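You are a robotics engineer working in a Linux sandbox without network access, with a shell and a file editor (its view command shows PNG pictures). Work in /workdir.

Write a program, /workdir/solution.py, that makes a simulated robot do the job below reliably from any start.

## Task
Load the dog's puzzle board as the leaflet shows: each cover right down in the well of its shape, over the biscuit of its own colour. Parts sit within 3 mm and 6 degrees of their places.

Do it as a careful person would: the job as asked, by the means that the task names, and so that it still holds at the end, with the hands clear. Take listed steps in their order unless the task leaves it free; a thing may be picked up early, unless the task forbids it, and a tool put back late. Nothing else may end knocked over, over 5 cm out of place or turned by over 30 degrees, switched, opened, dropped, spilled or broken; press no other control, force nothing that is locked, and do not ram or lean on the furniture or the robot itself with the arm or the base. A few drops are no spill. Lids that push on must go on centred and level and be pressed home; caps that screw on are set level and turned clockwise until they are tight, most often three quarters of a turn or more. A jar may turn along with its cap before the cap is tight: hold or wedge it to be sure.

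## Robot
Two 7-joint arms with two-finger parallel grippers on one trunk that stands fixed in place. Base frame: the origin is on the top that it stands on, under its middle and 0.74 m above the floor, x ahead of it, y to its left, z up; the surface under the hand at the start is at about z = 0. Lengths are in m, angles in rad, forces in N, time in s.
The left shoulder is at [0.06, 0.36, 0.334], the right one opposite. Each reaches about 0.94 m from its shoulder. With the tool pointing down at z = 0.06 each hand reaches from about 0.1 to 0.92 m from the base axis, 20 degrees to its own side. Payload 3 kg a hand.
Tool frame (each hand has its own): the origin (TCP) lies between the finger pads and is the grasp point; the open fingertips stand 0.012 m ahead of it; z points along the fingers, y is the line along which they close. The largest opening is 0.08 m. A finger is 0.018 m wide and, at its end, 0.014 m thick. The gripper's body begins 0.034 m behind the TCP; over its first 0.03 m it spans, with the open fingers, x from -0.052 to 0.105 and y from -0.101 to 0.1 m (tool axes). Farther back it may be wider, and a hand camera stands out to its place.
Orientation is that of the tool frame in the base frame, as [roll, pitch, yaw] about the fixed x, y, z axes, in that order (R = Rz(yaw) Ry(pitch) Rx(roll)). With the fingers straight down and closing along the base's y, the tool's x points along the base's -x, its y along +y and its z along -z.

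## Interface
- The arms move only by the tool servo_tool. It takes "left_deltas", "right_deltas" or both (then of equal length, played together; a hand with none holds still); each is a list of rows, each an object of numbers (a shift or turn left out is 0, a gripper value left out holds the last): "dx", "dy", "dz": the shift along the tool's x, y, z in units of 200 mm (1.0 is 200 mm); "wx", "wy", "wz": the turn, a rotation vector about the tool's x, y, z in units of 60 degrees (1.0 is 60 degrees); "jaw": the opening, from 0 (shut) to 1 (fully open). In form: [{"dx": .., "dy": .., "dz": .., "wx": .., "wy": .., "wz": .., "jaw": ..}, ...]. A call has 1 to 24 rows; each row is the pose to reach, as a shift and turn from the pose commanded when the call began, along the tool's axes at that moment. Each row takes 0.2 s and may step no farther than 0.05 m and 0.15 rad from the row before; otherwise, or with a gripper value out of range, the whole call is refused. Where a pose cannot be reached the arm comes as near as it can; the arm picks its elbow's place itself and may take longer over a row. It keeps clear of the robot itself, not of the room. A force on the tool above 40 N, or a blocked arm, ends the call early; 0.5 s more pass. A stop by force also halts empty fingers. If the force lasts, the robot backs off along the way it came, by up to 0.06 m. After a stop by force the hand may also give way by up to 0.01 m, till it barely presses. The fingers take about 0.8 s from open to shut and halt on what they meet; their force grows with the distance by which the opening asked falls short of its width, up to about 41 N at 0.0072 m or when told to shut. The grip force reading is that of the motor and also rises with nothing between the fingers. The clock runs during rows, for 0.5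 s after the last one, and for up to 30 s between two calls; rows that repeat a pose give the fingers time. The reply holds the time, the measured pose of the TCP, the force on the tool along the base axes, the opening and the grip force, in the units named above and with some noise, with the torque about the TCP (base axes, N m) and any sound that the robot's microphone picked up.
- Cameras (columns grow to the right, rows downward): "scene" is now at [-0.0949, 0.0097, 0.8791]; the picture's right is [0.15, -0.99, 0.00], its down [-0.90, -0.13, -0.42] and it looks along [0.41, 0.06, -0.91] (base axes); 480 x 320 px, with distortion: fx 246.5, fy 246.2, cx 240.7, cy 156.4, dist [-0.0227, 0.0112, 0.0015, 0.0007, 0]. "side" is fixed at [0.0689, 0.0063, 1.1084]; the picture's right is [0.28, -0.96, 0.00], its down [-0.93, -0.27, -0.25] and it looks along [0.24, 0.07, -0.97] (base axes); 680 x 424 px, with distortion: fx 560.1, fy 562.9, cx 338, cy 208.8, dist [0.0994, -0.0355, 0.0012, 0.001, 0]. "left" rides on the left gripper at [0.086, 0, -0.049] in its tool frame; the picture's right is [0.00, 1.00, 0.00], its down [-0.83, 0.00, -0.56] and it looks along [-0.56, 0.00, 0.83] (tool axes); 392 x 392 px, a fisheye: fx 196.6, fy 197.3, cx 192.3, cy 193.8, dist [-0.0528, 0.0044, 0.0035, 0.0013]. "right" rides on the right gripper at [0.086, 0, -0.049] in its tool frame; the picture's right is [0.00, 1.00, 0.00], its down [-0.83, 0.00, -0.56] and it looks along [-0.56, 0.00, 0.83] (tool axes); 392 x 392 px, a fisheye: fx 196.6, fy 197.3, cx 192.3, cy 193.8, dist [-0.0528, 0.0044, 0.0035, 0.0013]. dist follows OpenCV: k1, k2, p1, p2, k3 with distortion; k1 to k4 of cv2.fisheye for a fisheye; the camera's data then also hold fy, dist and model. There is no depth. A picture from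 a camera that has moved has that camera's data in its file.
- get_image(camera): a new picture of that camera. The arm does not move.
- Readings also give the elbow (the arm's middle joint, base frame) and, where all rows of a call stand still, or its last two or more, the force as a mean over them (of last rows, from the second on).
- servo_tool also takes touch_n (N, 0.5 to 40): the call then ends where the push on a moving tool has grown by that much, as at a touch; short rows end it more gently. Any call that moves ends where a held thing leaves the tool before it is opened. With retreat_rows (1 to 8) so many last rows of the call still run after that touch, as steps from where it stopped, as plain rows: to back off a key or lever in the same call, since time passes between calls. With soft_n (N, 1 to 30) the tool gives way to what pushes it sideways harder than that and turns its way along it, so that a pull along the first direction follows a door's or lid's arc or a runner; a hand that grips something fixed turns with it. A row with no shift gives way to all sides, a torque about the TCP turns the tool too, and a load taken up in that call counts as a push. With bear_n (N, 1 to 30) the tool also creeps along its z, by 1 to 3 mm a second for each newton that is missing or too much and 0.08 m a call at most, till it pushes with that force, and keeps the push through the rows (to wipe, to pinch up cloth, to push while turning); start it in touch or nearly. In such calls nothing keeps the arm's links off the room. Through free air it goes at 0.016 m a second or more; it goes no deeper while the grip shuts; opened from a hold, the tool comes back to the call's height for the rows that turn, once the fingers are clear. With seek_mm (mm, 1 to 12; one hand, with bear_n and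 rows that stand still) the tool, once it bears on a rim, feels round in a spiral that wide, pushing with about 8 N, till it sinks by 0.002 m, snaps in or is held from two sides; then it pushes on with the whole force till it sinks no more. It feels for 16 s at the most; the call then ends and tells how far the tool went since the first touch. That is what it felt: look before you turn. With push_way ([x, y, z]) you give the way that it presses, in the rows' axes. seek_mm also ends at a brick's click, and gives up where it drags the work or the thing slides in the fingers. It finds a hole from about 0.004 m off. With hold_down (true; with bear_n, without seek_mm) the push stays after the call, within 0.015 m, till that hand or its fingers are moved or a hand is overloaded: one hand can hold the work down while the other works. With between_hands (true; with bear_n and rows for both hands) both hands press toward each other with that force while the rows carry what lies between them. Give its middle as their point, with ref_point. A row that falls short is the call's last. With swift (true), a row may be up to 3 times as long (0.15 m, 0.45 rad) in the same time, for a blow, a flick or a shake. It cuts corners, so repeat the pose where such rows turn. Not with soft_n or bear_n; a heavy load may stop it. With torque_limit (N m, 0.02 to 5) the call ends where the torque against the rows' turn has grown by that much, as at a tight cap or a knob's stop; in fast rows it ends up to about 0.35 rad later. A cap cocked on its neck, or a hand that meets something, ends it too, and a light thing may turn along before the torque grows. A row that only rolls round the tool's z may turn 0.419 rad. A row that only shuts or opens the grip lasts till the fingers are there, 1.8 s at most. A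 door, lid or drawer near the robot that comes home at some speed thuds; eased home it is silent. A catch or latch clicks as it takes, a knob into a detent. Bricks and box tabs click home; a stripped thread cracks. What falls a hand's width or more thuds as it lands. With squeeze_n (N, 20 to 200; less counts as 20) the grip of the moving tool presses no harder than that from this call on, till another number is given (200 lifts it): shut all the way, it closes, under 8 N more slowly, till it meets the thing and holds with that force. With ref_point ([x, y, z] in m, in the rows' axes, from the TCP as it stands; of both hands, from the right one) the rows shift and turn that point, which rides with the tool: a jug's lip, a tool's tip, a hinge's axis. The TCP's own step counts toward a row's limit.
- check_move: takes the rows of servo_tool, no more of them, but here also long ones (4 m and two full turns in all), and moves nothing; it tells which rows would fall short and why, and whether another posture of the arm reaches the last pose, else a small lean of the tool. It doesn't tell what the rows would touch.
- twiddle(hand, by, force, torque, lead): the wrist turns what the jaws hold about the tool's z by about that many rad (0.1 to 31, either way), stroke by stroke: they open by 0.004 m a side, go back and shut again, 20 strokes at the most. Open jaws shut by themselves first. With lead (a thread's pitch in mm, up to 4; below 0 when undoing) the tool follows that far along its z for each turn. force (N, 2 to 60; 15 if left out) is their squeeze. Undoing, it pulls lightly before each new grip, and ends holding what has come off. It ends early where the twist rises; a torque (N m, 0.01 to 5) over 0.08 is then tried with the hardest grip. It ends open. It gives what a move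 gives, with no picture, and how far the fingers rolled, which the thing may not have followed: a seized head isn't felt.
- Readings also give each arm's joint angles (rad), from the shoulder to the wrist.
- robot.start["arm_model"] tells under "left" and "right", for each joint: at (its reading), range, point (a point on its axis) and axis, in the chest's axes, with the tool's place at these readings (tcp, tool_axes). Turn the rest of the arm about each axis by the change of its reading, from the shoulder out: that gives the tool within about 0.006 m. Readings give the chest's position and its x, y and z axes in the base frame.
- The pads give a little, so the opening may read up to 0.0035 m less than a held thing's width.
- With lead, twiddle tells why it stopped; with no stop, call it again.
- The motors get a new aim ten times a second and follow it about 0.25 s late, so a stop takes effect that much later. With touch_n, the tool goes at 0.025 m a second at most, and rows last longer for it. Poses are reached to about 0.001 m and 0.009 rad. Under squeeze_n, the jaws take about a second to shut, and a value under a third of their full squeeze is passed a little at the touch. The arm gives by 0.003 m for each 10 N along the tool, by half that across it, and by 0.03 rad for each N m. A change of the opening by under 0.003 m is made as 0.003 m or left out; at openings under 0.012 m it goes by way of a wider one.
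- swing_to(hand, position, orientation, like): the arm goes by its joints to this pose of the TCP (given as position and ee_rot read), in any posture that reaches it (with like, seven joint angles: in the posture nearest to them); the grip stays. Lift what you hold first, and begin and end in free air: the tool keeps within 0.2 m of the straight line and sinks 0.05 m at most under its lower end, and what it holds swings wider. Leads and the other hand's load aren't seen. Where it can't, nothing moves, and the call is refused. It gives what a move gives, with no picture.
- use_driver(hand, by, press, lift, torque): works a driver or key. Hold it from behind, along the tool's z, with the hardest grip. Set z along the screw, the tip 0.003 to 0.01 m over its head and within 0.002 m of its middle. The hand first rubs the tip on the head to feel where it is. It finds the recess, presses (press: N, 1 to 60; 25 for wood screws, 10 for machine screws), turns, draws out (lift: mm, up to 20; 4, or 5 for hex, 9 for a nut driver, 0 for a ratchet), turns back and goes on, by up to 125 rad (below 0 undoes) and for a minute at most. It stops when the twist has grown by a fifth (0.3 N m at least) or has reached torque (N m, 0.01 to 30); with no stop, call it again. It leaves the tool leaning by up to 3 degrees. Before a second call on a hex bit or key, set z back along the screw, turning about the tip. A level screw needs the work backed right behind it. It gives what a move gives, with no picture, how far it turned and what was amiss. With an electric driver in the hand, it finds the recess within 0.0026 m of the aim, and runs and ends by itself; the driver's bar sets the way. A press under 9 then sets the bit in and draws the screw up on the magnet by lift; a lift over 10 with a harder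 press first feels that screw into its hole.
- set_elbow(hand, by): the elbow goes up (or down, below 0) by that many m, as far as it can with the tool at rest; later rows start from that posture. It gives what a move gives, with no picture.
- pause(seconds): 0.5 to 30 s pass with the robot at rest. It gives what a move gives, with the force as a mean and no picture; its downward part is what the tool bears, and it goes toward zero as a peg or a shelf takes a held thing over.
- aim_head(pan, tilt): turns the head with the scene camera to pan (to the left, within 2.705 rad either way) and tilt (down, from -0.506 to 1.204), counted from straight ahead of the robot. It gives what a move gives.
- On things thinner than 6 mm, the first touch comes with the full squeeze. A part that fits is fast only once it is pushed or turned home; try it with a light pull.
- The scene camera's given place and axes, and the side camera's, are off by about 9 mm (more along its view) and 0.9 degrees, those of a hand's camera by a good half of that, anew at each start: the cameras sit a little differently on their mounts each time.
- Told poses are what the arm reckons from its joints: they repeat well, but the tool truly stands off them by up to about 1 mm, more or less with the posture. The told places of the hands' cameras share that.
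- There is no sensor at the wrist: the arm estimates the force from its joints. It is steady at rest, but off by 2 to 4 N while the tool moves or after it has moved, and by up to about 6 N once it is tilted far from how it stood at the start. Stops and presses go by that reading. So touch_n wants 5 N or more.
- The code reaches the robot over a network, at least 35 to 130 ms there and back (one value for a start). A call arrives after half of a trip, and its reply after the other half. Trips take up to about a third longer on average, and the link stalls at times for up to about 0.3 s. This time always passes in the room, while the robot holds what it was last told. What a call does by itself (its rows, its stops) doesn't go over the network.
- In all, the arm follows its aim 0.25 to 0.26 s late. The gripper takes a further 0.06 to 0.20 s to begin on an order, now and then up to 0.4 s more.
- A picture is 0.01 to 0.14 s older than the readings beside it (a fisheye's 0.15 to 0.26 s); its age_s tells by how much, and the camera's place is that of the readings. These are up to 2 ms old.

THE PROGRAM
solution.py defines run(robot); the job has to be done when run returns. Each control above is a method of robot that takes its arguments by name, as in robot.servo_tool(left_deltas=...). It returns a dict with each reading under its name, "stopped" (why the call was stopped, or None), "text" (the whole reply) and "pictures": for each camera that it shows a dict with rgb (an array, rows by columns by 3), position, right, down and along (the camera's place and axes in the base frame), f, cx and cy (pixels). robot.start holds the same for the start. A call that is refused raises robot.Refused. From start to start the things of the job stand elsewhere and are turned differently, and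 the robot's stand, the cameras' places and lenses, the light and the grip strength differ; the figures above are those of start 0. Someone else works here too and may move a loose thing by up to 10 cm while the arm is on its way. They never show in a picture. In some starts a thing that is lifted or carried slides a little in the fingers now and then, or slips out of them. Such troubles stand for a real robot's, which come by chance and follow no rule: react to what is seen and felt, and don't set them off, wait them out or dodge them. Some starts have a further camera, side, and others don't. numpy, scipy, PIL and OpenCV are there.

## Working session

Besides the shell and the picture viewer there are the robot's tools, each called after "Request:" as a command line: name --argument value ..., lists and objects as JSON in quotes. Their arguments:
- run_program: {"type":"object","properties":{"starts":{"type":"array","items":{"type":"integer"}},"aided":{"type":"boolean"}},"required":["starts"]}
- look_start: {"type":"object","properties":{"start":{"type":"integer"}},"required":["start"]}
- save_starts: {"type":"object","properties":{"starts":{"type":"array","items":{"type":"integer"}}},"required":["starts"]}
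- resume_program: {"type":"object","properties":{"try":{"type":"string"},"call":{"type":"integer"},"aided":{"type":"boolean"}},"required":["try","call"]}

Start 0 reads:
t: 0.0
left_position: [0.4669, 0.3515, 0.321]
left_ee_rot: [-3.141, 0.0, 3.141]
left_contact_force: [0.0, 0.0, 0.0]
left_moment: [0.0, 0.0, 0.0]
left_opening: 0.0801
left_grip_force: 0.0
left_joint angles: [0.002, -0.417, 0.019, 2.531, 0.009, 1.026, 0.014]
left_elbow: [0.0081, 0.359, 0.656]
right_position: [0.5435, -0.0404, 0.2838]
right_ee_rot: [3.142, 0.0, -3.141]
right_contact_force: [0.0, 0.0, 0.0]
right_moment: [0.0, 0.0, 0.0]
right_opening: 0.0801
right_grip_force: 0.1
right_joint angles: [0.496, 0.143, 0.091, 2.018, -0.016, 0.983, 0.595]
right_elbow: [0.1669, -0.293, 0.6351]
chest position: [0.0001, 0.0001, 0.3341]
chest axes: [[1.0, 0.0, 0.0], [0.0, 1.0, 0.0], [0.0, 0.0, 1.0]]
head pan, tilt: [0.147, 1.138]
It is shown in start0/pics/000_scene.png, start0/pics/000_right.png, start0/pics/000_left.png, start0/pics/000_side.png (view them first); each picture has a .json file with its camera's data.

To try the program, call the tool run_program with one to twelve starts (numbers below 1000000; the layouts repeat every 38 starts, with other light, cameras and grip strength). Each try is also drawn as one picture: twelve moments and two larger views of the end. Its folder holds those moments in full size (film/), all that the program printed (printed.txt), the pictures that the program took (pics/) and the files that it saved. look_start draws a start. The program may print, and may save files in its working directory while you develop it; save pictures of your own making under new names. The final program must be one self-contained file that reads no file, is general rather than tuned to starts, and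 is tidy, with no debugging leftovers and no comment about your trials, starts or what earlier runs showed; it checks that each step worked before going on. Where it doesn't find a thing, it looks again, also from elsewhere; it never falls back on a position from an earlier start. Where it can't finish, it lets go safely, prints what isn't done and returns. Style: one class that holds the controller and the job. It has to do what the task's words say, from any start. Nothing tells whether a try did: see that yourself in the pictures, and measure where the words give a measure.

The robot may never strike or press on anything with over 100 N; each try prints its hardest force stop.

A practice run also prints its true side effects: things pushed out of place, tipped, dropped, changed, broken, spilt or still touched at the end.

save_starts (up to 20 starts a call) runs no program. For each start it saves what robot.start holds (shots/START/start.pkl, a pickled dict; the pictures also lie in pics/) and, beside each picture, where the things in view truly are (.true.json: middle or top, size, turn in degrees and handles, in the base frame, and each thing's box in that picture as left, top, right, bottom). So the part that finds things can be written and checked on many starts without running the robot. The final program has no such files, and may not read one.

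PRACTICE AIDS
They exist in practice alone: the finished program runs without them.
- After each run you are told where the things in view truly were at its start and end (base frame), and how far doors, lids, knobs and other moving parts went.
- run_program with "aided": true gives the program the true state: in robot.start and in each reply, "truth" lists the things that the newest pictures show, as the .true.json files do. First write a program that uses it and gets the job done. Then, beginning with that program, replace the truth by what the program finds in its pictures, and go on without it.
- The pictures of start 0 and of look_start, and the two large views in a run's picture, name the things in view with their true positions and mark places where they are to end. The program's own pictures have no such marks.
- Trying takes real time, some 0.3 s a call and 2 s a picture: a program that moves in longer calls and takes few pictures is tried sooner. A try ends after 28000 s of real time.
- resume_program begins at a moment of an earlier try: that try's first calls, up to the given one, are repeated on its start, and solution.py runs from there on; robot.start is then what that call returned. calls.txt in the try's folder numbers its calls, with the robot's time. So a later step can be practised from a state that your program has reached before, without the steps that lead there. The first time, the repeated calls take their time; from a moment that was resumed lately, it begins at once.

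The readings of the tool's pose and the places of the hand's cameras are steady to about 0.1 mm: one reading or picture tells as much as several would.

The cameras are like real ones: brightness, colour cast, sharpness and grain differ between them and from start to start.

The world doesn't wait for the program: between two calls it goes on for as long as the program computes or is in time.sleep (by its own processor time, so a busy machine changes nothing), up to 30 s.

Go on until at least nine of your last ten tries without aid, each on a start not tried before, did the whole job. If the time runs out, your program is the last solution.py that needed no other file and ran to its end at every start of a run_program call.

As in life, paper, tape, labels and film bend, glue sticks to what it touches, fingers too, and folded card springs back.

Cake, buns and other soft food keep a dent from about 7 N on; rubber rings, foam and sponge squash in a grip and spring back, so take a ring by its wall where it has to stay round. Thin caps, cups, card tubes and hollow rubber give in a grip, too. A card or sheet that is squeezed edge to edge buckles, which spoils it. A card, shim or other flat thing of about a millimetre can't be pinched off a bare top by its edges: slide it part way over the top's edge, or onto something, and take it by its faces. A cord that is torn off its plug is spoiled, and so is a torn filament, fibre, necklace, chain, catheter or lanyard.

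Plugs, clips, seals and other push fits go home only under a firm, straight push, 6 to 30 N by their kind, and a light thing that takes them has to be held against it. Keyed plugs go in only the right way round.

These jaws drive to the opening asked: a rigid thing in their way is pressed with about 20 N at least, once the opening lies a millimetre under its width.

```bash
cd /workdir; ls -laR . | head -50; cat start0/pics/*.json; nproc; free -g; python3 -c "import cv2, scipy, numpy; print(cv2.__version__, scipy.__version__, numpy.__version__)"
```

```text
.:
total 16
drwxr-xr-x  4 agent agent 4096 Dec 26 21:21 .
drwxr-xr-x 22 root  root  4096 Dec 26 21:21 ..
drwxr-xr-x  2 agent agent 4096 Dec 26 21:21 pics
drwxr-xr-x  3 agent agent 4096 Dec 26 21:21 start0

./pics:
total 8
drwxr-xr-x 2 agent agent 4096 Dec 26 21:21 .
drwxr-xr-x 4 agent agent 4096 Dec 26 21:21 ..

./start0:
total 12
drwxr-xr-x 3 agent agent 4096 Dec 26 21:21 .
drwxr-xr-x 4 agent agent 4096 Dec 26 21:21 ..
drwxr-xr-x 2 agent agent 4096 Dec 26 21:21 pics

./start0/pics:
total 1156
drwxr-xr-x 2 agent agent   4096 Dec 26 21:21 .
drwxr-xr-x 3 agent agent   4096 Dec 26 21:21 ..
-rw-r--r-- 1 agent agent    271 Jan  1  1970 000_left.json
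-rw-r--r-- 1 agent agent 208836 Jan  1  1970 000_left.png
-rw-r--r-- 1 agent agent    270 Jan  1  1970 000_right.json
-rw-r--r-- 1 agent agent 221799 Jan  1  1970 000_right.png
-rw-r--r-- 1 agent agent    277 Jan  1  1970 000_scene.json
-rw-r--r-- 1 agent agent 267809 Jan  1  1970 000_scene.png
-rw-r--r-- 1 agent agent    275 Jan  1  1970 000_side.json
-rw-r--r-- 1 agent agent 452113 Jan  1  1970 000_side.png
{"position": [0.3802, 0.3518, 0.3694], "right": [0.0003, 1.0, 0.0006], "down": [0.8276, -0.0005, 0.5613], "along": [0.5613, 0.0003, -0.8276], "f": 196.6, "cx": 192.3, "cy": 193.8, "fy": 197.3, "dist": [-0.0528, 0.0044, 0.0035, 0.0013], "model": "fisheye", "age_s": 0.216}{"position": [0.4571, -0.0396, 0.3317], "right": [0.0008, 1.0, 0.0], "down": [0.8274, -0.0008, 0.5616], "along": [0.5616, -0.0004, -0.8274], "f": 196.6, "cx": 192.3, "cy": 193.8, "fy": 197.3, "dist": [-0.0528, 0.0044, 0.0035, 0.0013], "model": "fisheye", "age_s": 0.176}{"position": [-0.0949, 0.0097, 0.8791], "right": [0.1468, -0.9892, 0.0], "down": [-0.8982, -0.1333, -0.4188], "along": [0.4143, 0.0615, -0.9081], "f": 246.5, "cx": 240.7, "cy": 156.4, "fy": 246.2, "dist": [-0.0227, 0.0112, 0.0015, 0.0007, 0], "model": "radial", "age_s": 0.022}{"position": [0.0689, 0.0063, 1.1084], "right": [0.2792, -0.9602, 0.0], "down": [-0.9307, -0.2706, -0.2461], "along": [0.2363, 0.0687, -0.9693], "f": 560.1, "cx": 338.0, "cy": 208.8, "fy": 562.9, "dist": [0.0994, -0.0355, 0.0012, 0.001, 0], "model": "radial", "age_s": 0.043}2
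               total        used        free      shared  buff/cache   available
Mem:               3           0           3           0           0           3
Swap:              0           0           0
4.12.0 1.16.1 2.3.5
```

View /workdir/start0/pics/000_scene.png

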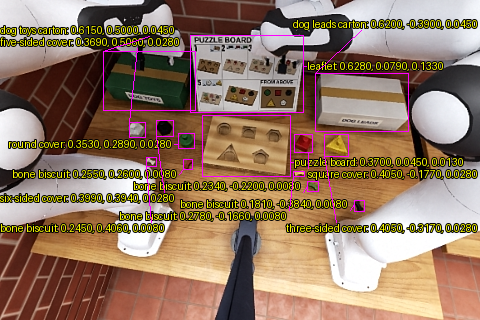

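View /workdir/start0/pics/000_right.png

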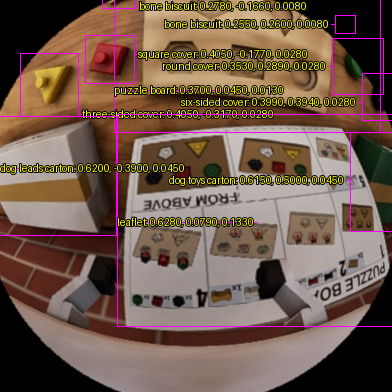

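View /workdir/start0/pics/000_left.png

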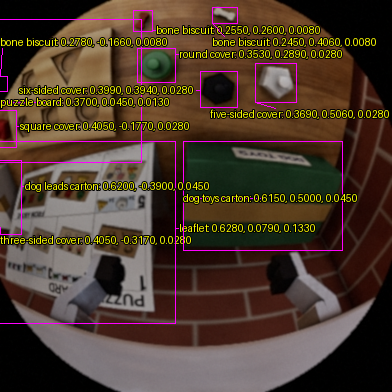

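View /workdir/start0/pics/000_side.png

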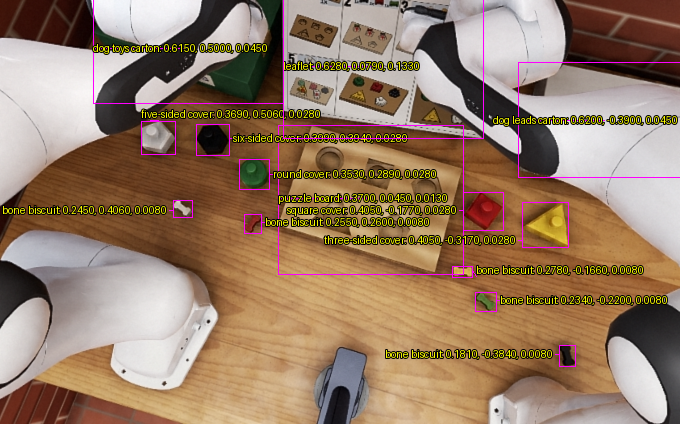

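Request:
save_starts --starts '[0,1,2,3,4,5,6,7,8,9,10,11,12,13,14,15,16,17,18,19]'

```text
shots/0: start.pkl, pics/000_scene.true.json, pics/000_right.true.json, pics/000_left.true.json, pics/000_side.true.json
shots/1: start.pkl, pics/000_scene.true.json, pics/000_right.true.json, pics/000_left.true.json, pics/000_side.true.json
shots/2: start.pkl, pics/000_scene.true.json, pics/000_right.true.json, pics/000_left.true.json, pics/000_side.true.json
shots/3: start.pkl, pics/000_scene.true.json, pics/000_right.true.json, pics/000_left.true.json, pics/000_side.true.json
shots/4: start.pkl, pics/000_scene.true.json, pics/000_right.true.json, pics/000_left.true.json, pics/000_side.true.json
shots/5: start.pkl, pics/000_scene.true.json, pics/000_right.true.json, pics/000_left.true.json, pics/000_side.true.json
shots/6: start.pkl, pics/000_scene.true.json, pics/000_right.true.json, pics/000_left.true.json, pics/000_side.true.json
shots/7: start.pkl, pics/000_scene.true.json, pics/000_right.true.json, pics/000_left.true.json, pics/000_side.true.json
shots/8: start.pkl, pics/000_scene.true.json, pics/000_right.true.json, pics/000_left.true.json, pics/000_side.true.json
shots/9: start.pkl, pics/000_scene.true.json, pics/000_right.true.json, pics/000_left.true.json, pics/000_side.true.json
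shots/10: start.pkl, pics/000_scene.true.json, pics/000_right.true.json, pics/000_left.true.json, pics/000_side.true.json
shots/11: start.pkl, pics/000_scene.true.json, pics/000_right.true.json, pics/000_left.true.json, pics/000_side.true.json
shots/12: start.pkl, pics/000_scene.true.json, pics/000_right.true.json, pics/000_left.true.json, pics/000_side.true.json
shots/13: start.pkl, pics/000_scene.true.json, pics/000_right.true.json, pics/000_left.true.json, pics/000_side.true.json
shots/14: start.pkl, pics/000_scene.true.json, pics/000_right.true.json, pics/000_left.true.json, pics/000_side.true.json
shots/15: start.pkl, pics/000_scene.true.json, pics/000_right.true.json, pics/000_left.true.json, pics/000_side.true.json
shots/16: start.pkl, pics/000_scene.true.json, pics/000_right.true.json, pics/000_left.true.json, pics/000_side.true.json
shots/17: start.pkl, pics/000_scene.true.json, pics/000_right.true.json, pics/000_left.true.json, pics/000_side.true.json
shots/18: start.pkl, pics/000_scene.true.json, pics/000_right.true.json, pics/000_left.true.json, pics/000_side.true.json
shots/19: start.pkl, pics/000_scene.true.json, pics/000_right.true.json, pics/000_left.true.json, pics/000_side.true.json
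```

Request:
look_start --start 1

```text
t: 0.0
left_position: [0.5453, 0.3831, 0.3256]
left_ee_rot: [3.141, -0.002, -3.142]
left_contact_force: [0.0, 0.0, 0.0]
left_moment: [0.0, 0.0, 0.0]
left_opening: 0.0799
left_grip_force: 0.1
left_joint angles: [-0.047, -0.175, 0.0, 2.286, 0.0, 1.031, -0.049]
left_elbow: [0.086, 0.361, 0.6601]
right_position: [0.5956, -0.2209, 0.3168]
right_ee_rot: [-3.14, 0.002, -3.141]
right_contact_force: [0.0, 0.0, 0.0]
right_moment: [0.0, 0.0, 0.0]
right_opening: 0.0799
right_grip_force: 0.0
right_joint angles: [0.173, 0.031, 0.082, 2.072, -0.005, 1.037, 0.258]
right_elbow: [0.15, -0.3379, 0.6469]
chest position: [0.0001, -0.0001, 0.3341]
chest axes: [[1.0, 0.0, 0.0], [0.0, 1.0, 0.0], [0.0, 0.0, 1.0]]
head pan, tilt: [0.079, 1.112]
pictures: runs/002_start1/pics/000_scene.png, runs/002_start1/pics/000_right.png, runs/002_start1/pics/000_left.png, runs/002_start1/pics/000_side.png
```

Request:
save_starts --starts '[20,21,22,23,24,25,26,27,28,29,30,31,32,33,34,35,36,37]'

```text
shots/20: start.pkl, pics/000_scene.true.json, pics/000_right.true.json, pics/000_left.true.json, pics/000_side.true.json
shots/21: start.pkl, pics/000_scene.true.json, pics/000_right.true.json, pics/000_left.true.json, pics/000_side.true.json
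shots/22: start.pkl, pics/000_scene.true.json, pics/000_right.true.json, pics/000_left.true.json, pics/000_side.true.json
shots/23: start.pkl, pics/000_scene.true.json, pics/000_right.true.json, pics/000_left.true.json, pics/000_side.true.json
shots/24: start.pkl, pics/000_scene.true.json, pics/000_right.true.json, pics/000_left.true.json, pics/000_side.true.json
shots/25: start.pkl, pics/000_scene.true.json, pics/000_right.true.json, pics/000_left.true.json, pics/000_side.true.json
shots/26: start.pkl, pics/000_scene.true.json, pics/000_right.true.json, pics/000_left.true.json, pics/000_side.true.json
shots/27: start.pkl, pics/000_scene.true.json, pics/000_right.true.json, pics/000_left.true.json, pics/000_side.true.json
shots/28: start.pkl, pics/000_scene.true.json, pics/000_right.true.json, pics/000_left.true.json, pics/000_side.true.json
shots/29: start.pkl, pics/000_scene.true.json, pics/000_right.true.json, pics/000_left.true.json, pics/000_side.true.json
shots/30: start.pkl, pics/000_scene.true.json, pics/000_right.true.json, pics/000_left.true.json, pics/000_side.true.json
shots/31: start.pkl, pics/000_scene.true.json, pics/000_right.true.json, pics/000_left.true.json, pics/000_side.true.json
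shots/32: start.pkl, pics/000_scene.true.json, pics/000_right.true.json, pics/000_left.true.json, pics/000_side.true.json
shots/33: start.pkl, pics/000_scene.true.json, pics/000_right.true.json, pics/000_left.true.json, pics/000_side.true.json
shots/34: start.pkl, pics/000_scene.true.json, pics/000_right.true.json, pics/000_left.true.json, pics/000_side.true.json
shots/35: start.pkl, pics/000_scene.true.json, pics/000_right.true.json, pics/000_left.true.json, pics/000_side.true.json
shots/36: start.pkl, pics/000_scene.true.json, pics/000_right.true.json, pics/000_left.true.json, pics/000_side.true.json
shots/37: start.pkl, pics/000_scene.true.json, pics/000_right.true.json, pics/000_left.true.json, pics/000_side.true.json
```

```bash
cd /workdir; ls shots/0 shots/0/pics; cat shots/0/pics/000_scene.true.json; python3 -c "
import pickle
d=pickle.load(open('shots/0/start.pkl','rb'))
for k,v in d.items():
    if k=='pictures':
        for c,p in v.items(): print(c,{a:(b.shape if a=='rgb' else b) for a,b in p.items()})
    else: print(k,v)
"
```

```text
shots/0:
pics
start.pkl

shots/0/pics:
000_left.json
000_left.png
000_left.true.json
000_right.json
000_right.png
000_right.true.json
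000_scene.json
000_scene.png
000_scene.true.json
000_side.json
000_side.png
000_side.true.json
{"time_s": 0.0, "things": [{"name": "puzzle board", "centre": [0.37, 0.045, 0.013], "size": [0.32, 0.22, 0.026], "yaw": -91.0, "tilt": 0, "foot_top_z": [0.0, 0.026], "box": [202, 115, 290, 176]}, {"name": "bone biscuit", "centre": [0.234, -0.22, 0.008], "size": [0.036, 0.018, 0.015], "yaw": 64.0, "tilt": 0, "foot_top_z": [0.0, 0.015], "box": [307, 181, 318, 191]}, {"name": "round cover", "centre": [0.353, 0.289, 0.028], "size": [0.057, 0.057, 0.055], "yaw": 146.0, "tilt": 0, "foot_top_z": [0.0, 0.055], "box": [178, 133, 194, 148]}, {"name": "bone biscuit", "centre": [0.255, 0.26, 0.008], "size": [0.036, 0.018, 0.015], "yaw": 162.0, "tilt": 0, "foot_top_z": [0.0, 0.015], "box": [183, 159, 192, 169]}, {"name": "square cover", "centre": [0.405, -0.177, 0.028], "size": [0.052, 0.052, 0.055], "yaw": -111.0, "tilt": 0, "foot_top_z": [0.0, 0.055], "box": [294, 134, 312, 152]}, {"name": "bone biscuit", "centre": [0.181, -0.384, 0.008], "size": [0.036, 0.018, 0.015], "yaw": 25.0, "tilt": 0, "foot_top_z": [0.0, 0.015], "box": [354, 200, 364, 211]}, {"name": "six-sided cover", "centre": [0.399, 0.394, 0.028], "size": [0.062, 0.054, 0.055], "yaw": -67.0, "tilt": 0, "foot_top_z": [0.0, 0.055], "box": [156, 120, 173, 136]}, {"name": "bone biscuit", "centre": [0.278, -0.166, 0.008], "size": [0.036, 0.018, 0.015], "yaw": 104.0, "tilt": 0, "foot_top_z": [0.0, 0.015], "box": [293, 171, 304, 176]}, {"name": "three-sided cover", "centre": [0.405, -0.317, 0.028], "size": [0.087, 0.075, 0.055], "yaw": 139.0, "tilt": 0, "foot_top_z": [0.0, 0.055], "box": [324, 134, 348, 156]}, {"name": "bone biscuit", "centre": [0.245, 0.406, 0.008], "size": [0.036, 0.018, 0.015], "yaw": 69.0, "tilt": 0, "foot_top_z":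 [0.0, 0.015], "box": [146, 157, 156, 166]}, {"name": "five-sided cover", "centre": [0.369, 0.506, 0.028], "size": [0.063, 0.06, 0.055], "yaw": 59.0, "tilt": 0, "foot_top_z": [0.0, 0.055], "box": [129, 122, 145, 137]}, {"name": "leaflet", "centre": [0.628, 0.079, 0.133], "size": [0.42, 0.193, 0.265], "yaw": -83.0, "tilt": 0, "foot_top_z": [0.0, 0.265], "box": [190, 35, 303, 112]}, {"name": "dog toys carton", "centre": [0.615, 0.5, 0.045], "size": [0.33, 0.2, 0.09], "yaw": -93.0, "tilt": 0, "foot_top_z": [0.0, 0.09], "box": [103, 51, 195, 110]}, {"name": "dog leads carton", "centre": [0.62, -0.39, 0.045], "size": [0.33, 0.2, 0.09], "yaw": -88.0, "tilt": 0, "foot_top_z": [0.0, 0.09], "box": [315, 73, 408, 131]}]}stopped None
text t: 0.0
left_position: [0.4669, 0.3515, 0.321]
left_ee_rot: [-3.141, 0.0, 3.141]
left_contact_force: [0.0, 0.0, 0.0]
left_moment: [0.0, 0.0, 0.0]
left_opening: 0.0801
left_grip_force: 0.0
left_joint angles: [0.002, -0.417, 0.019, 2.531, 0.009, 1.026, 0.014]
left_elbow: [0.0081, 0.359, 0.656]
right_position: [0.5435, -0.0404, 0.2838]
right_ee_rot: [3.142, 0.0, -3.141]
right_contact_force: [0.0, 0.0, 0.0]
right_moment: [0.0, 0.0, 0.0]
right_opening: 0.0801
right_grip_force: 0.1
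right_joint angles: [0.496, 0.143, 0.091, 2.018, -0.016, 0.983, 0.595]
right_elbow: [0.1669, -0.293, 0.6351]
chest position: [0.0001, 0.0001, 0.3341]
chest axes: [[1.0, 0.0, 0.0], [0.0, 1.0, 0.0], [0.0, 0.0, 1.0]]
head pan, tilt: [0.147, 1.138]
t 0.0
left_position [0.4669, 0.3515, 0.321]
left_ee_rot [-3.141, 0.0, 3.141]
left_contact_force [0.0, 0.0, 0.0]
left_moment [0.0, 0.0, 0.0]
left_opening 0.0801
left_grip_force 0.0
left_joint angles [0.002, -0.417, 0.019, 2.531, 0.009, 1.026, 0.014]
left_elbow [0.0081, 0.359, 0.656]
right_position [0.5435, -0.0404, 0.2838]
right_ee_rot [3.142, 0.0, -3.141]
right_contact_force [0.0, 0.0, 0.0]
right_moment [0.0, 0.0, 0.0]
right_opening 0.0801
right_grip_force 0.1
right_joint angles [0.496, 0.143, 0.091, 2.018, -0.016, 0.983, 0.595]
right_elbow [0.1669, -0.293, 0.6351]
chest position [0.0001, 0.0001, 0.3341]
chest axes [[1.0, 0.0, 0.0], [0.0, 1.0, 0.0], [0.0, 0.0, 1.0]]
head pan, tilt [0.147, 1.138]
scene {'position': array([-0.0949,  0.0097,  0.8791]), 'right': array([ 0.1468, -0.9892,  0.    ]), 'down': array([-0.8982, -0.1333, -0.4188]), 'along': array([ 0.4143,  0.0615, -0.9081]), 'f': 246.5, 'cx': 240.7, 'cy': 156.4, 'fy': 246.2, 'dist': array([-0.0227,  0.0112,  0.0015,  0.0007,  0.    ]), 'model': 'radial', 'age_s': 0.022, 'rgb': (320, 480, 3)}
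right {'position': array([ 0.4571, -0.0396,  0.3317]), 'right': array([8.e-04, 1.e+00, 0.e+00]), 'down': array([ 8.274e-01, -8.000e-04,  5.616e-01]), 'along': array([ 5.616e-01, -4.000e-04, -8.274e-01]), 'f': 196.6, 'cx': 192.3, 'cy': 193.8, 'fy': 197.3, 'dist': array([-0.0528,  0.0044,  0.0035,  0.0013]), 'model': 'fisheye', 'age_s': 0.176, 'rgb': (392, 392, 3)}
left {'position': array([0.3802, 0.3518, 0.3694]), 'right': array([3.e-04, 1.e+00, 6.e-04]), 'down': array([ 8.276e-01, -5.000e-04,  5.613e-01]), 'along': array([ 5.613e-01,  3.000e-04, -8.276e-01]), 'f': 196.6, 'cx': 192.3, 'cy': 193.8, 'fy': 197.3, 'dist': array([-0.0528,  0.0044,  0.0035,  0.0013]), 'model': 'fisheye', 'age_s': 0.216, 'rgb': (392, 392, 3)}
side {'position': array([0.0689, 0.0063, 1.1084]), 'right': array([ 0.2792, -0.9602,  0.    ]), 'down': array([-0.9307, -0.2706, -0.2461]), 'along': array([ 0.2363,  0.0687, -0.9693]), 'f': 560.1, 'cx': 338.0, 'cy': 208.8, 'fy': 562.9, 'dist': array([ 0.0994, -0.0355,  0.0012,  0.001 ,  0.    ]), 'model': 'radial', 'age_s': 0.043, 'rgb': (424, 680, 3)}
arm_model {'left': {'at': [0.00122, -0.41661, 0.01902, 2.53125, 0.0089, 1.02695, 0.01379], 'range': [[-2.86234, 2.86234], [-1.72788, 1.72788], [-2.86234, 2.86234], [0.10472, 3.03687], [-2.86234, 2.86234], [-0.57596, 3.12414], [-3.64774, 2.07694]], 'point': [[0.06, 0.36, 0.0], [0.06, 0.36, 0.0], [-0.0679, 0.3602, 0.289], [0.0076, 0.3585, 0.3224], [0.3788, 0.3526, 0.1942], [0.3788, 0.3526, 0.1942], [0.4668, 0.3514, 0.0872]], 'axis': [[0.0, 0.0, -1.0], [0.0012, 1.0, 0.0], [0.4046, -0.0005, -0.9145], [0.0186, 0.9998, 0.0077], [-0.8556, 0.0119, 0.5176], [0.014, 0.9999, 0.0001], [0.0001, -0.0001, 1.0]], 'slides': [False, False, False, False, False, False, False], 'tcp': [0.4668, 0.3514, -0.0128], 'tool_axes': [[-1.0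, 0.0002, 0.0001], [0.0002, 1.0, 0.0001], [-0.0001, 0.0001, -1.0]]}, 'right': {'at': [0.49585, 0.14224, 0.09128, 2.01725, -0.01571, 0.98297, 0.59533], 'range': [[-2.86234, 2.86234], [-1.72788, 1.72788], [-2.86234, 2.86234], [0.10472, 3.03687], [-2.86234, 2.86234], [-0.57596, 3.12414], [-3.64774, 2.07694]], 'point': [[0.06, -0.36, 0.0], [0.06, -0.36, 0.0], [0.0994, -0.3387, 0.3128], [0.1674, -0.2934, 0.3012], [0.4706, -0.0898, 0.1568], [0.4706, -0.0898, 0.1568], [0.5435, -0.0405, 0.0498]], 'axis': [[0.0, 0.0, 1.0], [-0.4758, 0.8796, 0.0], [0.1247, 0.0675, 0.9899], [-0.5531, 0.833, 0.0129], [0.6891, 0.4662, -0.5547], [-0.5604, 0.8282, -0.0001], [-0.0002, -0.0003, -1.0]], 'slides': [False, False, False, False, False, False, False], 'tcp': [0.5435, -0.0405, -0.0502], 'tool_axes': [[-1.0, 0.0005, 0.0002], [0.0005, 1.0, -0.0003], [-0.0002, -0.0003, -1.0]]}}
```

```bash
cd /workdir; mkdir -p v; python3 -c "
import cv2, numpy as np
for s in [0]:
    ims=[cv2.imread(f'shots/{s}/pics/000_{c}.png') for c in ['scene','side','left','right']]
    cv2.imwrite('v/a.png', cv2.resize(ims[0],None,fx=3,fy=3,interpolation=cv2.INTER_CUBIC))
    cv2.imwrite('v/b.png', cv2.resize(ims[1],None,fx=2.2,fy=2.2,interpolation=cv2.INTER_CUBIC))
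    cv2.imwrite('v/c.png', cv2.resize(ims[3][::-1,::-1],None,fx=3,fy=3,interpolation=cv2.INTER_CUBIC))
"
python3 - <<'E'
import json,pickle
for s in range(38):
    T={}
    d=pickle.load(open(f'/workdir/shots/{s}/start.pkl','rb'))
    th=json.load(open(f'/workdir/shots/{s}/pics/000_scene.true.json'))['things']
    print(s, list(d['pictures']), d['left_position'], d['right_position'], d['head pan, tilt'], len(th))
    for t in th: print('    ',t['name'],t['centre'],t['size'],t['yaw'],t['foot_top_z']) if s<6 else None
E
```

```text
0 ['scene', 'right', 'left', 'side'] [0.4669, 0.3515, 0.321] [0.5435, -0.0404, 0.2838] [0.147, 1.138] 14
     puzzle board [0.37, 0.045, 0.013] [0.32, 0.22, 0.026] -91.0 [0.0, 0.026]
     bone biscuit [0.234, -0.22, 0.008] [0.036, 0.018, 0.015] 64.0 [0.0, 0.015]
     round cover [0.353, 0.289, 0.028] [0.057, 0.057, 0.055] 146.0 [0.0, 0.055]
     bone biscuit [0.255, 0.26, 0.008] [0.036, 0.018, 0.015] 162.0 [0.0, 0.015]
     square cover [0.405, -0.177, 0.028] [0.052, 0.052, 0.055] -111.0 [0.0, 0.055]
     bone biscuit [0.181, -0.384, 0.008] [0.036, 0.018, 0.015] 25.0 [0.0, 0.015]
     six-sided cover [0.399, 0.394, 0.028] [0.062, 0.054, 0.055] -67.0 [0.0, 0.055]
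     bone biscuit [0.278, -0.166, 0.008] [0.036, 0.018, 0.015] 104.0 [0.0, 0.015]
     three-sided cover [0.405, -0.317, 0.028] [0.087, 0.075, 0.055] 139.0 [0.0, 0.055]
     bone biscuit [0.245, 0.406, 0.008] [0.036, 0.018, 0.015] 69.0 [0.0, 0.015]
     five-sided cover [0.369, 0.506, 0.028] [0.063, 0.06, 0.055] 59.0 [0.0, 0.055]
     leaflet [0.628, 0.079, 0.133] [0.42, 0.193, 0.265] -83.0 [0.0, 0.265]
     dog toys carton [0.615, 0.5, 0.045] [0.33, 0.2, 0.09] -93.0 [0.0, 0.09]
     dog leads carton [0.62, -0.39, 0.045] [0.33, 0.2, 0.09] -88.0 [0.0, 0.09]
1 ['scene', 'right', 'left', 'side'] [0.5453, 0.3831, 0.3256] [0.5956, -0.2209, 0.3168] [0.079, 1.112] 14
     puzzle board [0.37, -0.005, 0.013] [0.32, 0.22, 0.026] -91.0 [0.0, 0.026]
     bone biscuit [0.353, -0.34, 0.008] [0.036, 0.018, 0.015] 86.0 [0.0, 0.015]
     round cover [0.393, 0.222, 0.028] [0.057, 0.057, 0.055] -81.0 [0.0, 0.055]
     bone biscuit [0.326, 0.236, 0.008] [0.036, 0.018, 0.015] -128.0 [0.0, 0.015]
     square cover [0.317, -0.229, 0.028] [0.052, 0.052, 0.055] 16.0 [0.0, 0.055]
     bone biscuit [0.273, -0.309, 0.008] [0.036, 0.018, 0.015] -94.0 [0.0, 0.015]
     six-sided cover [0.416, 0.314, 0.028] [0.062, 0.054, 0.055] -57.0 [0.0, 0.055]
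     bone biscuit [0.193, -0.14, 0.008] [0.036, 0.018, 0.015] 37.0 [0.0, 0.015]
     three-sided cover [0.441, -0.374, 0.028] [0.087, 0.075, 0.055] 118.0 [0.0, 0.055]
     bone biscuit [0.239, 0.246, 0.008] [0.036, 0.018, 0.015] -161.0 [0.0, 0.015]
     five-sided cover [0.299, 0.407, 0.028] [0.063, 0.06, 0.055] -80.0 [0.0, 0.055]
     dog toys carton [0.615, 0.45, 0.045] [0.33, 0.2, 0.09] -93.0 [0.0, 0.09]
     leaflet [0.608, 0.022, 0.133] [0.42, 0.193, 0.265] -87.0 [0.0, 0.265]
     dog leads carton [0.62, -0.44, 0.045] [0.33, 0.2, 0.09] -88.0 [0.0, 0.09]
2 ['scene', 'right', 'left', 'side'] [0.5542, 0.2257, 0.2457] [0.5006, -0.1214, 0.3425] [-0.021, 1.073] 13
     puzzle board [0.369, -0.04, 0.013] [0.32, 0.22, 0.026] -91.0 [0.0, 0.026]
     bone biscuit [0.292, -0.256, 0.008] [0.036, 0.018, 0.015] -149.0 [0.0, 0.015]
     round cover [0.385, 0.241, 0.028] [0.057, 0.057, 0.055] 81.0 [0.0, 0.055]
     bone biscuit [0.31, 0.173, 0.008] [0.036, 0.018, 0.015] 132.0 [0.0, 0.015]
     square cover [0.395, -0.31, 0.028] [0.052, 0.052, 0.055] -135.0 [0.0, 0.055]
     bone biscuit [0.288, -0.517, 0.008] [0.036, 0.018, 0.015] 83.0 [0.0, 0.015]
     six-sided cover [0.275, 0.34, 0.028] [0.062, 0.054, 0.055] -82.0 [0.0, 0.055]
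     bone biscuit [0.135, -0.196, 0.008] [0.036, 0.018, 0.015] -36.0 [0.0, 0.015]
     three-sided cover [0.371, -0.432, 0.028] [0.087, 0.075, 0.055] 8.0 [0.0, 0.055]
     bone biscuit [0.151, 0.144, 0.008] [0.036, 0.018, 0.015] -102.0 [0.0, 0.015]
     five-sided cover [0.317, 0.453, 0.028] [0.063, 0.06, 0.055] 174.0 [0.0, 0.055]
     dog toys carton [0.565, 0.4, 0.045] [0.33, 0.2, 0.09] -93.0 [0.0, 0.09]
     leaflet [0.605, -0.016, 0.133] [0.42, 0.193, 0.265] -90.0 [0.0, 0.265]
3 ['scene', 'right', 'left', 'side'] [0.4825, 0.2943, 0.3363] [0.5847, -0.1032, 0.3202] [0.021, 1.091] 14
     puzzle board [0.368, 0.025, 0.013] [0.32, 0.22, 0.026] -177.0 [0.0, 0.026]
     bone biscuit [0.248, -0.198, 0.008] [0.036, 0.018, 0.015] -57.0 [0.0, 0.015]
     round cover [0.486, 0.246, 0.028] [0.057, 0.057, 0.055] -3.0 [0.0, 0.055]
     bone biscuit [0.416, 0.254, 0.008] [0.036, 0.018, 0.015] 137.0 [0.0, 0.015]
     square cover [0.435, -0.16, 0.028] [0.052, 0.052, 0.055] 88.0 [0.0, 0.055]
     bone biscuit [0.353, -0.393, 0.008] [0.036, 0.018, 0.015] 67.0 [0.0, 0.015]
     six-sided cover [0.485, 0.34, 0.028] [0.062, 0.054, 0.055] -55.0 [0.0, 0.055]
     bone biscuit [0.347, -0.261, 0.008] [0.036, 0.018, 0.015] 56.0 [0.0, 0.015]
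     three-sided cover [0.457, -0.381, 0.028] [0.087, 0.075, 0.055] -94.0 [0.0, 0.055]
     bone biscuit [0.273, 0.248, 0.008] [0.036, 0.018, 0.015] -47.0 [0.0, 0.015]
     five-sided cover [0.359, 0.401, 0.028] [0.063, 0.06, 0.055] 26.0 [0.0, 0.055]
     leaflet [0.686, -0.02, 0.133] [0.42, 0.193, 0.265] -86.0 [0.0, 0.265]
     dog toys carton [0.665, 0.45, 0.045] [0.33, 0.2, 0.09] -93.0 [0.0, 0.09]
     dog leads carton [0.67, -0.44, 0.045] [0.33, 0.2, 0.09] -88.0 [0.0, 0.09]
4 ['scene', 'right', 'left', 'side'] [0.4429, 0.3005, 0.3408] [0.617, -0.1281, 0.3512] [0.103, 1.094] 14
     puzzle board [0.3, 0.038, 0.013] [0.32, 0.22, 0.026] 174.0 [0.0, 0.026]
     bone biscuit [0.164, -0.239, 0.008] [0.036, 0.018, 0.015] 113.0 [0.0, 0.015]
     round cover [0.333, 0.241, 0.028] [0.057, 0.057, 0.055] 108.0 [0.0, 0.055]
     bone biscuit [0.142, 0.223, 0.008] [0.036, 0.018, 0.015] -20.0 [0.0, 0.015]
     square cover [0.377, -0.268, 0.028] [0.052, 0.052, 0.055] -131.0 [0.0, 0.055]
     bone biscuit [0.226, -0.234, 0.008] [0.036, 0.018, 0.015] -149.0 [0.0, 0.015]
     six-sided cover [0.431, 0.289, 0.028] [0.062, 0.054, 0.055] -88.0 [0.0, 0.055]
     bone biscuit [0.232, -0.135, 0.008] [0.036, 0.018, 0.015] -102.0 [0.0, 0.015]
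     three-sided cover [0.303, -0.39, 0.028] [0.087, 0.075, 0.055] 72.0 [0.0, 0.055]
     bone biscuit [0.306, 0.302, 0.008] [0.036, 0.018, 0.015] -2.0 [0.0, 0.015]
     five-sided cover [0.336, 0.445, 0.028] [0.063, 0.06, 0.055] -14.0 [0.0, 0.055]
     leaflet [0.608, -0.022, 0.133] [0.42, 0.193, 0.265] -95.0 [0.0, 0.265]
     dog toys carton [0.615, 0.45, 0.045] [0.33, 0.2, 0.09] -93.0 [0.0, 0.09]
     dog leads carton [0.62, -0.44, 0.045] [0.33, 0.2, 0.09] -88.0 [0.0, 0.09]
5 ['scene', 'right', 'left', 'side'] [0.6521, 0.1407, 0.3018] [0.5103, -0.2912, 0.2914] [-0.222, 1.094] 14
     puzzle board [0.45, -0.093, 0.013] [0.32, 0.22, 0.026] -87.0 [0.0, 0.026]
     bone biscuit [0.305, -0.441, 0.008] [0.036, 0.018, 0.015] 6.0 [0.0, 0.015]
     round cover [0.417, 0.158, 0.028] [0.057, 0.057, 0.055] -110.0 [0.0, 0.055]
     bone biscuit [0.306, 0.165, 0.008] [0.036, 0.018, 0.015] 169.0 [0.0, 0.015]
     square cover [0.421, -0.348, 0.028] [0.052, 0.052, 0.055] -6.0 [0.0, 0.055]
     bone biscuit [0.402, -0.444, 0.008] [0.036, 0.018, 0.015] 79.0 [0.0, 0.015]
     six-sided cover [0.493, 0.251, 0.028] [0.062, 0.054, 0.055] 124.0 [0.0, 0.055]
     bone biscuit [0.27, -0.342, 0.008] [0.036, 0.018, 0.015] -151.0 [0.0, 0.015]
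     three-sided cover [0.403, -0.563, 0.028] [0.087, 0.075, 0.055] -146.0 [0.0, 0.055]
     bone biscuit [0.211, 0.151, 0.008] [0.036, 0.018, 0.015] 30.0 [0.0, 0.015]
     five-sided cover [0.325, 0.338, 0.028] [0.063, 0.06, 0.055] 142.0 [0.0, 0.055]
     leaflet [0.684, -0.101, 0.133] [0.42, 0.193, 0.265] -91.0 [0.0, 0.265]
     dog toys carton [0.665, 0.35, 0.045] [0.33, 0.2, 0.09] -93.0 [0.0, 0.09]
     dog leads carton [0.67, -0.54, 0.045] [0.33, 0.2, 0.09] -88.0 [0.0, 0.09]
6 ['scene', 'right', 'left', 'side'] [0.649, 0.2173, 0.3503] [0.568, -0.2435, 0.2541] [-0.099, 1.124] 14
7 ['scene', 'right', 'left', 'side'] [0.4992, 0.3993, 0.2859] [0.6294, -0.1347, 0.2976] [0.021, 1.11] 14
8 ['scene', 'right', 'left', 'side'] [0.554, 0.1871, 0.3076] [0.4541, -0.1708, 0.3152] [0.044, 1.237] 14
9 ['scene', 'right', 'left', 'side'] [0.5346, 0.2799, 0.3036] [0.5285, -0.1621, 0.2466] [-0.051, 1.075] 14
10 ['scene', 'right', 'left', 'side'] [0.4803, 0.0719, 0.3515] [0.5104, -0.4359, 0.266] [-0.175, 1.168] 13
11 ['scene', 'right', 'left', 'side'] [0.5258, 0.1179, 0.2953] [0.5231, -0.3364, 0.3039] [-0.054, 1.084] 14
12 ['scene', 'right', 'left', 'side'] [0.4969, 0.2566, 0.2785] [0.5558, -0.2097, 0.2775] [0.04, 1.114] 14
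13 ['scene', 'right', 'left', 'side'] [0.4593, 0.2566, 0.2991] [0.5239, -0.2004, 0.2754] [-0.01, 1.047] 14
14 ['scene', 'right', 'left', 'side'] [0.4957, 0.3099, 0.3062] [0.6144, -0.1126, 0.3179] [0.058, 1.094] 14
15 ['scene', 'right', 'left', 'side'] [0.4722, 0.2288, 0.3208] [0.6234, -0.1587, 0.2698] [0.159, 1.155] 14
16 ['scene', 'right', 'left', 'side'] [0.6353, 0.2648, 0.2819] [0.5854, -0.1616, 0.3482] [0.005, 1.162] 14
17 ['scene', 'right', 'left', 'side'] [0.5584, 0.3391, 0.2982] [0.6254, -0.2295, 0.2544] [0.038, 1.084] 14
18 ['scene', 'right', 'left', 'side'] [0.4965, 0.2587, 0.2672] [0.6383, -0.243, 0.2793] [-0.044, 1.127] 14
19 ['scene', 'right', 'left', 'side'] [0.4832, 0.2449, 0.3069] [0.5585, -0.1365, 0.2996] [0.007, 1.14] 14
20 ['scene', 'right', 'left', 'side'] [0.5942, 0.3438, 0.2921] [0.6082, -0.1959, 0.3195] [0.026, 1.11] 14
21 ['scene', 'right', 'left', 'side'] [0.4721, 0.2713, 0.3122] [0.58, -0.1803, 0.2504] [0.112, 1.075] 14
22 ['scene', 'right', 'left', 'side'] [0.5126, 0.1228, 0.3102] [0.434, -0.2923, 0.2685] [-0.145, 1.089] 14
23 ['scene', 'right', 'left', 'side'] [0.5464, 0.1889, 0.2809] [0.6289, -0.1857, 0.2497] [-0.094, 1.075] 14
24 ['scene', 'right', 'left', 'side'] [0.4983, 0.2147, 0.2894] [0.4865, -0.2773, 0.2601] [-0.047, 1.054] 14
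25 ['scene', 'right', 'left', 'side'] [0.578, 0.1982, 0.3499] [0.479, -0.2574, 0.2499] [-0.082, 1.129] 14
26 ['scene', 'right', 'left', 'side'] [0.5672, 0.2281, 0.3511] [0.4985, -0.1628, 0.3522] [0.133, 1.086] 14
27 ['scene', 'right', 'left', 'side'] [0.5731, 0.3442, 0.2899] [0.615, -0.1658, 0.2826] [-0.045, 1.129] 14
28 ['scene', 'right', 'left', 'side'] [0.6646, 0.1826, 0.2446] [0.6096, -0.3236, 0.2549] [-0.279, 1.138] 14
29 ['scene', 'right', 'left', 'side'] [0.4305, 0.3503, 0.3326] [0.5388, -0.0928, 0.3197] [0.225, 1.061] 14
30 ['scene', 'right', 'left', 'side'] [0.5073, 0.4405, 0.2833] [0.6811, -0.0184, 0.2814] [0.099, 1.178] 13
31 ['scene', 'right', 'left', 'side'] [0.6765, 0.1329, 0.2933] [0.5425, -0.3163, 0.3178] [-0.197, 1.133] 14
32 ['scene', 'right', 'left', 'side'] [0.5986, 0.3466, 0.2702] [0.62, -0.1278, 0.324] [-0.037, 1.131] 14
33 ['scene', 'right', 'left', 'side'] [0.6072, 0.3372, 0.2808] [0.6659, -0.1653, 0.2942] [0.051, 1.107] 14
34 ['scene', 'right', 'left', 'side'] [0.6026, 0.2593, 0.3191] [0.507, -0.1121, 0.3172] [-0.028, 1.087] 14
35 ['scene', 'right', 'left', 'side'] [0.5063, 0.3277, 0.3446] [0.5779, -0.1467, 0.3306] [0.138, 1.133] 14
36 ['scene', 'right', 'left', 'side'] [0.5417, 0.2587, 0.2615] [0.5203, -0.1618, 0.3304] [-0.024, 1.103] 14
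37 ['scene', 'right', 'left', 'side'] [0.5992, 0.2729, 0.2871] [0.5319, -0.1882, 0.2953] [0.03, 1.089] 14
```

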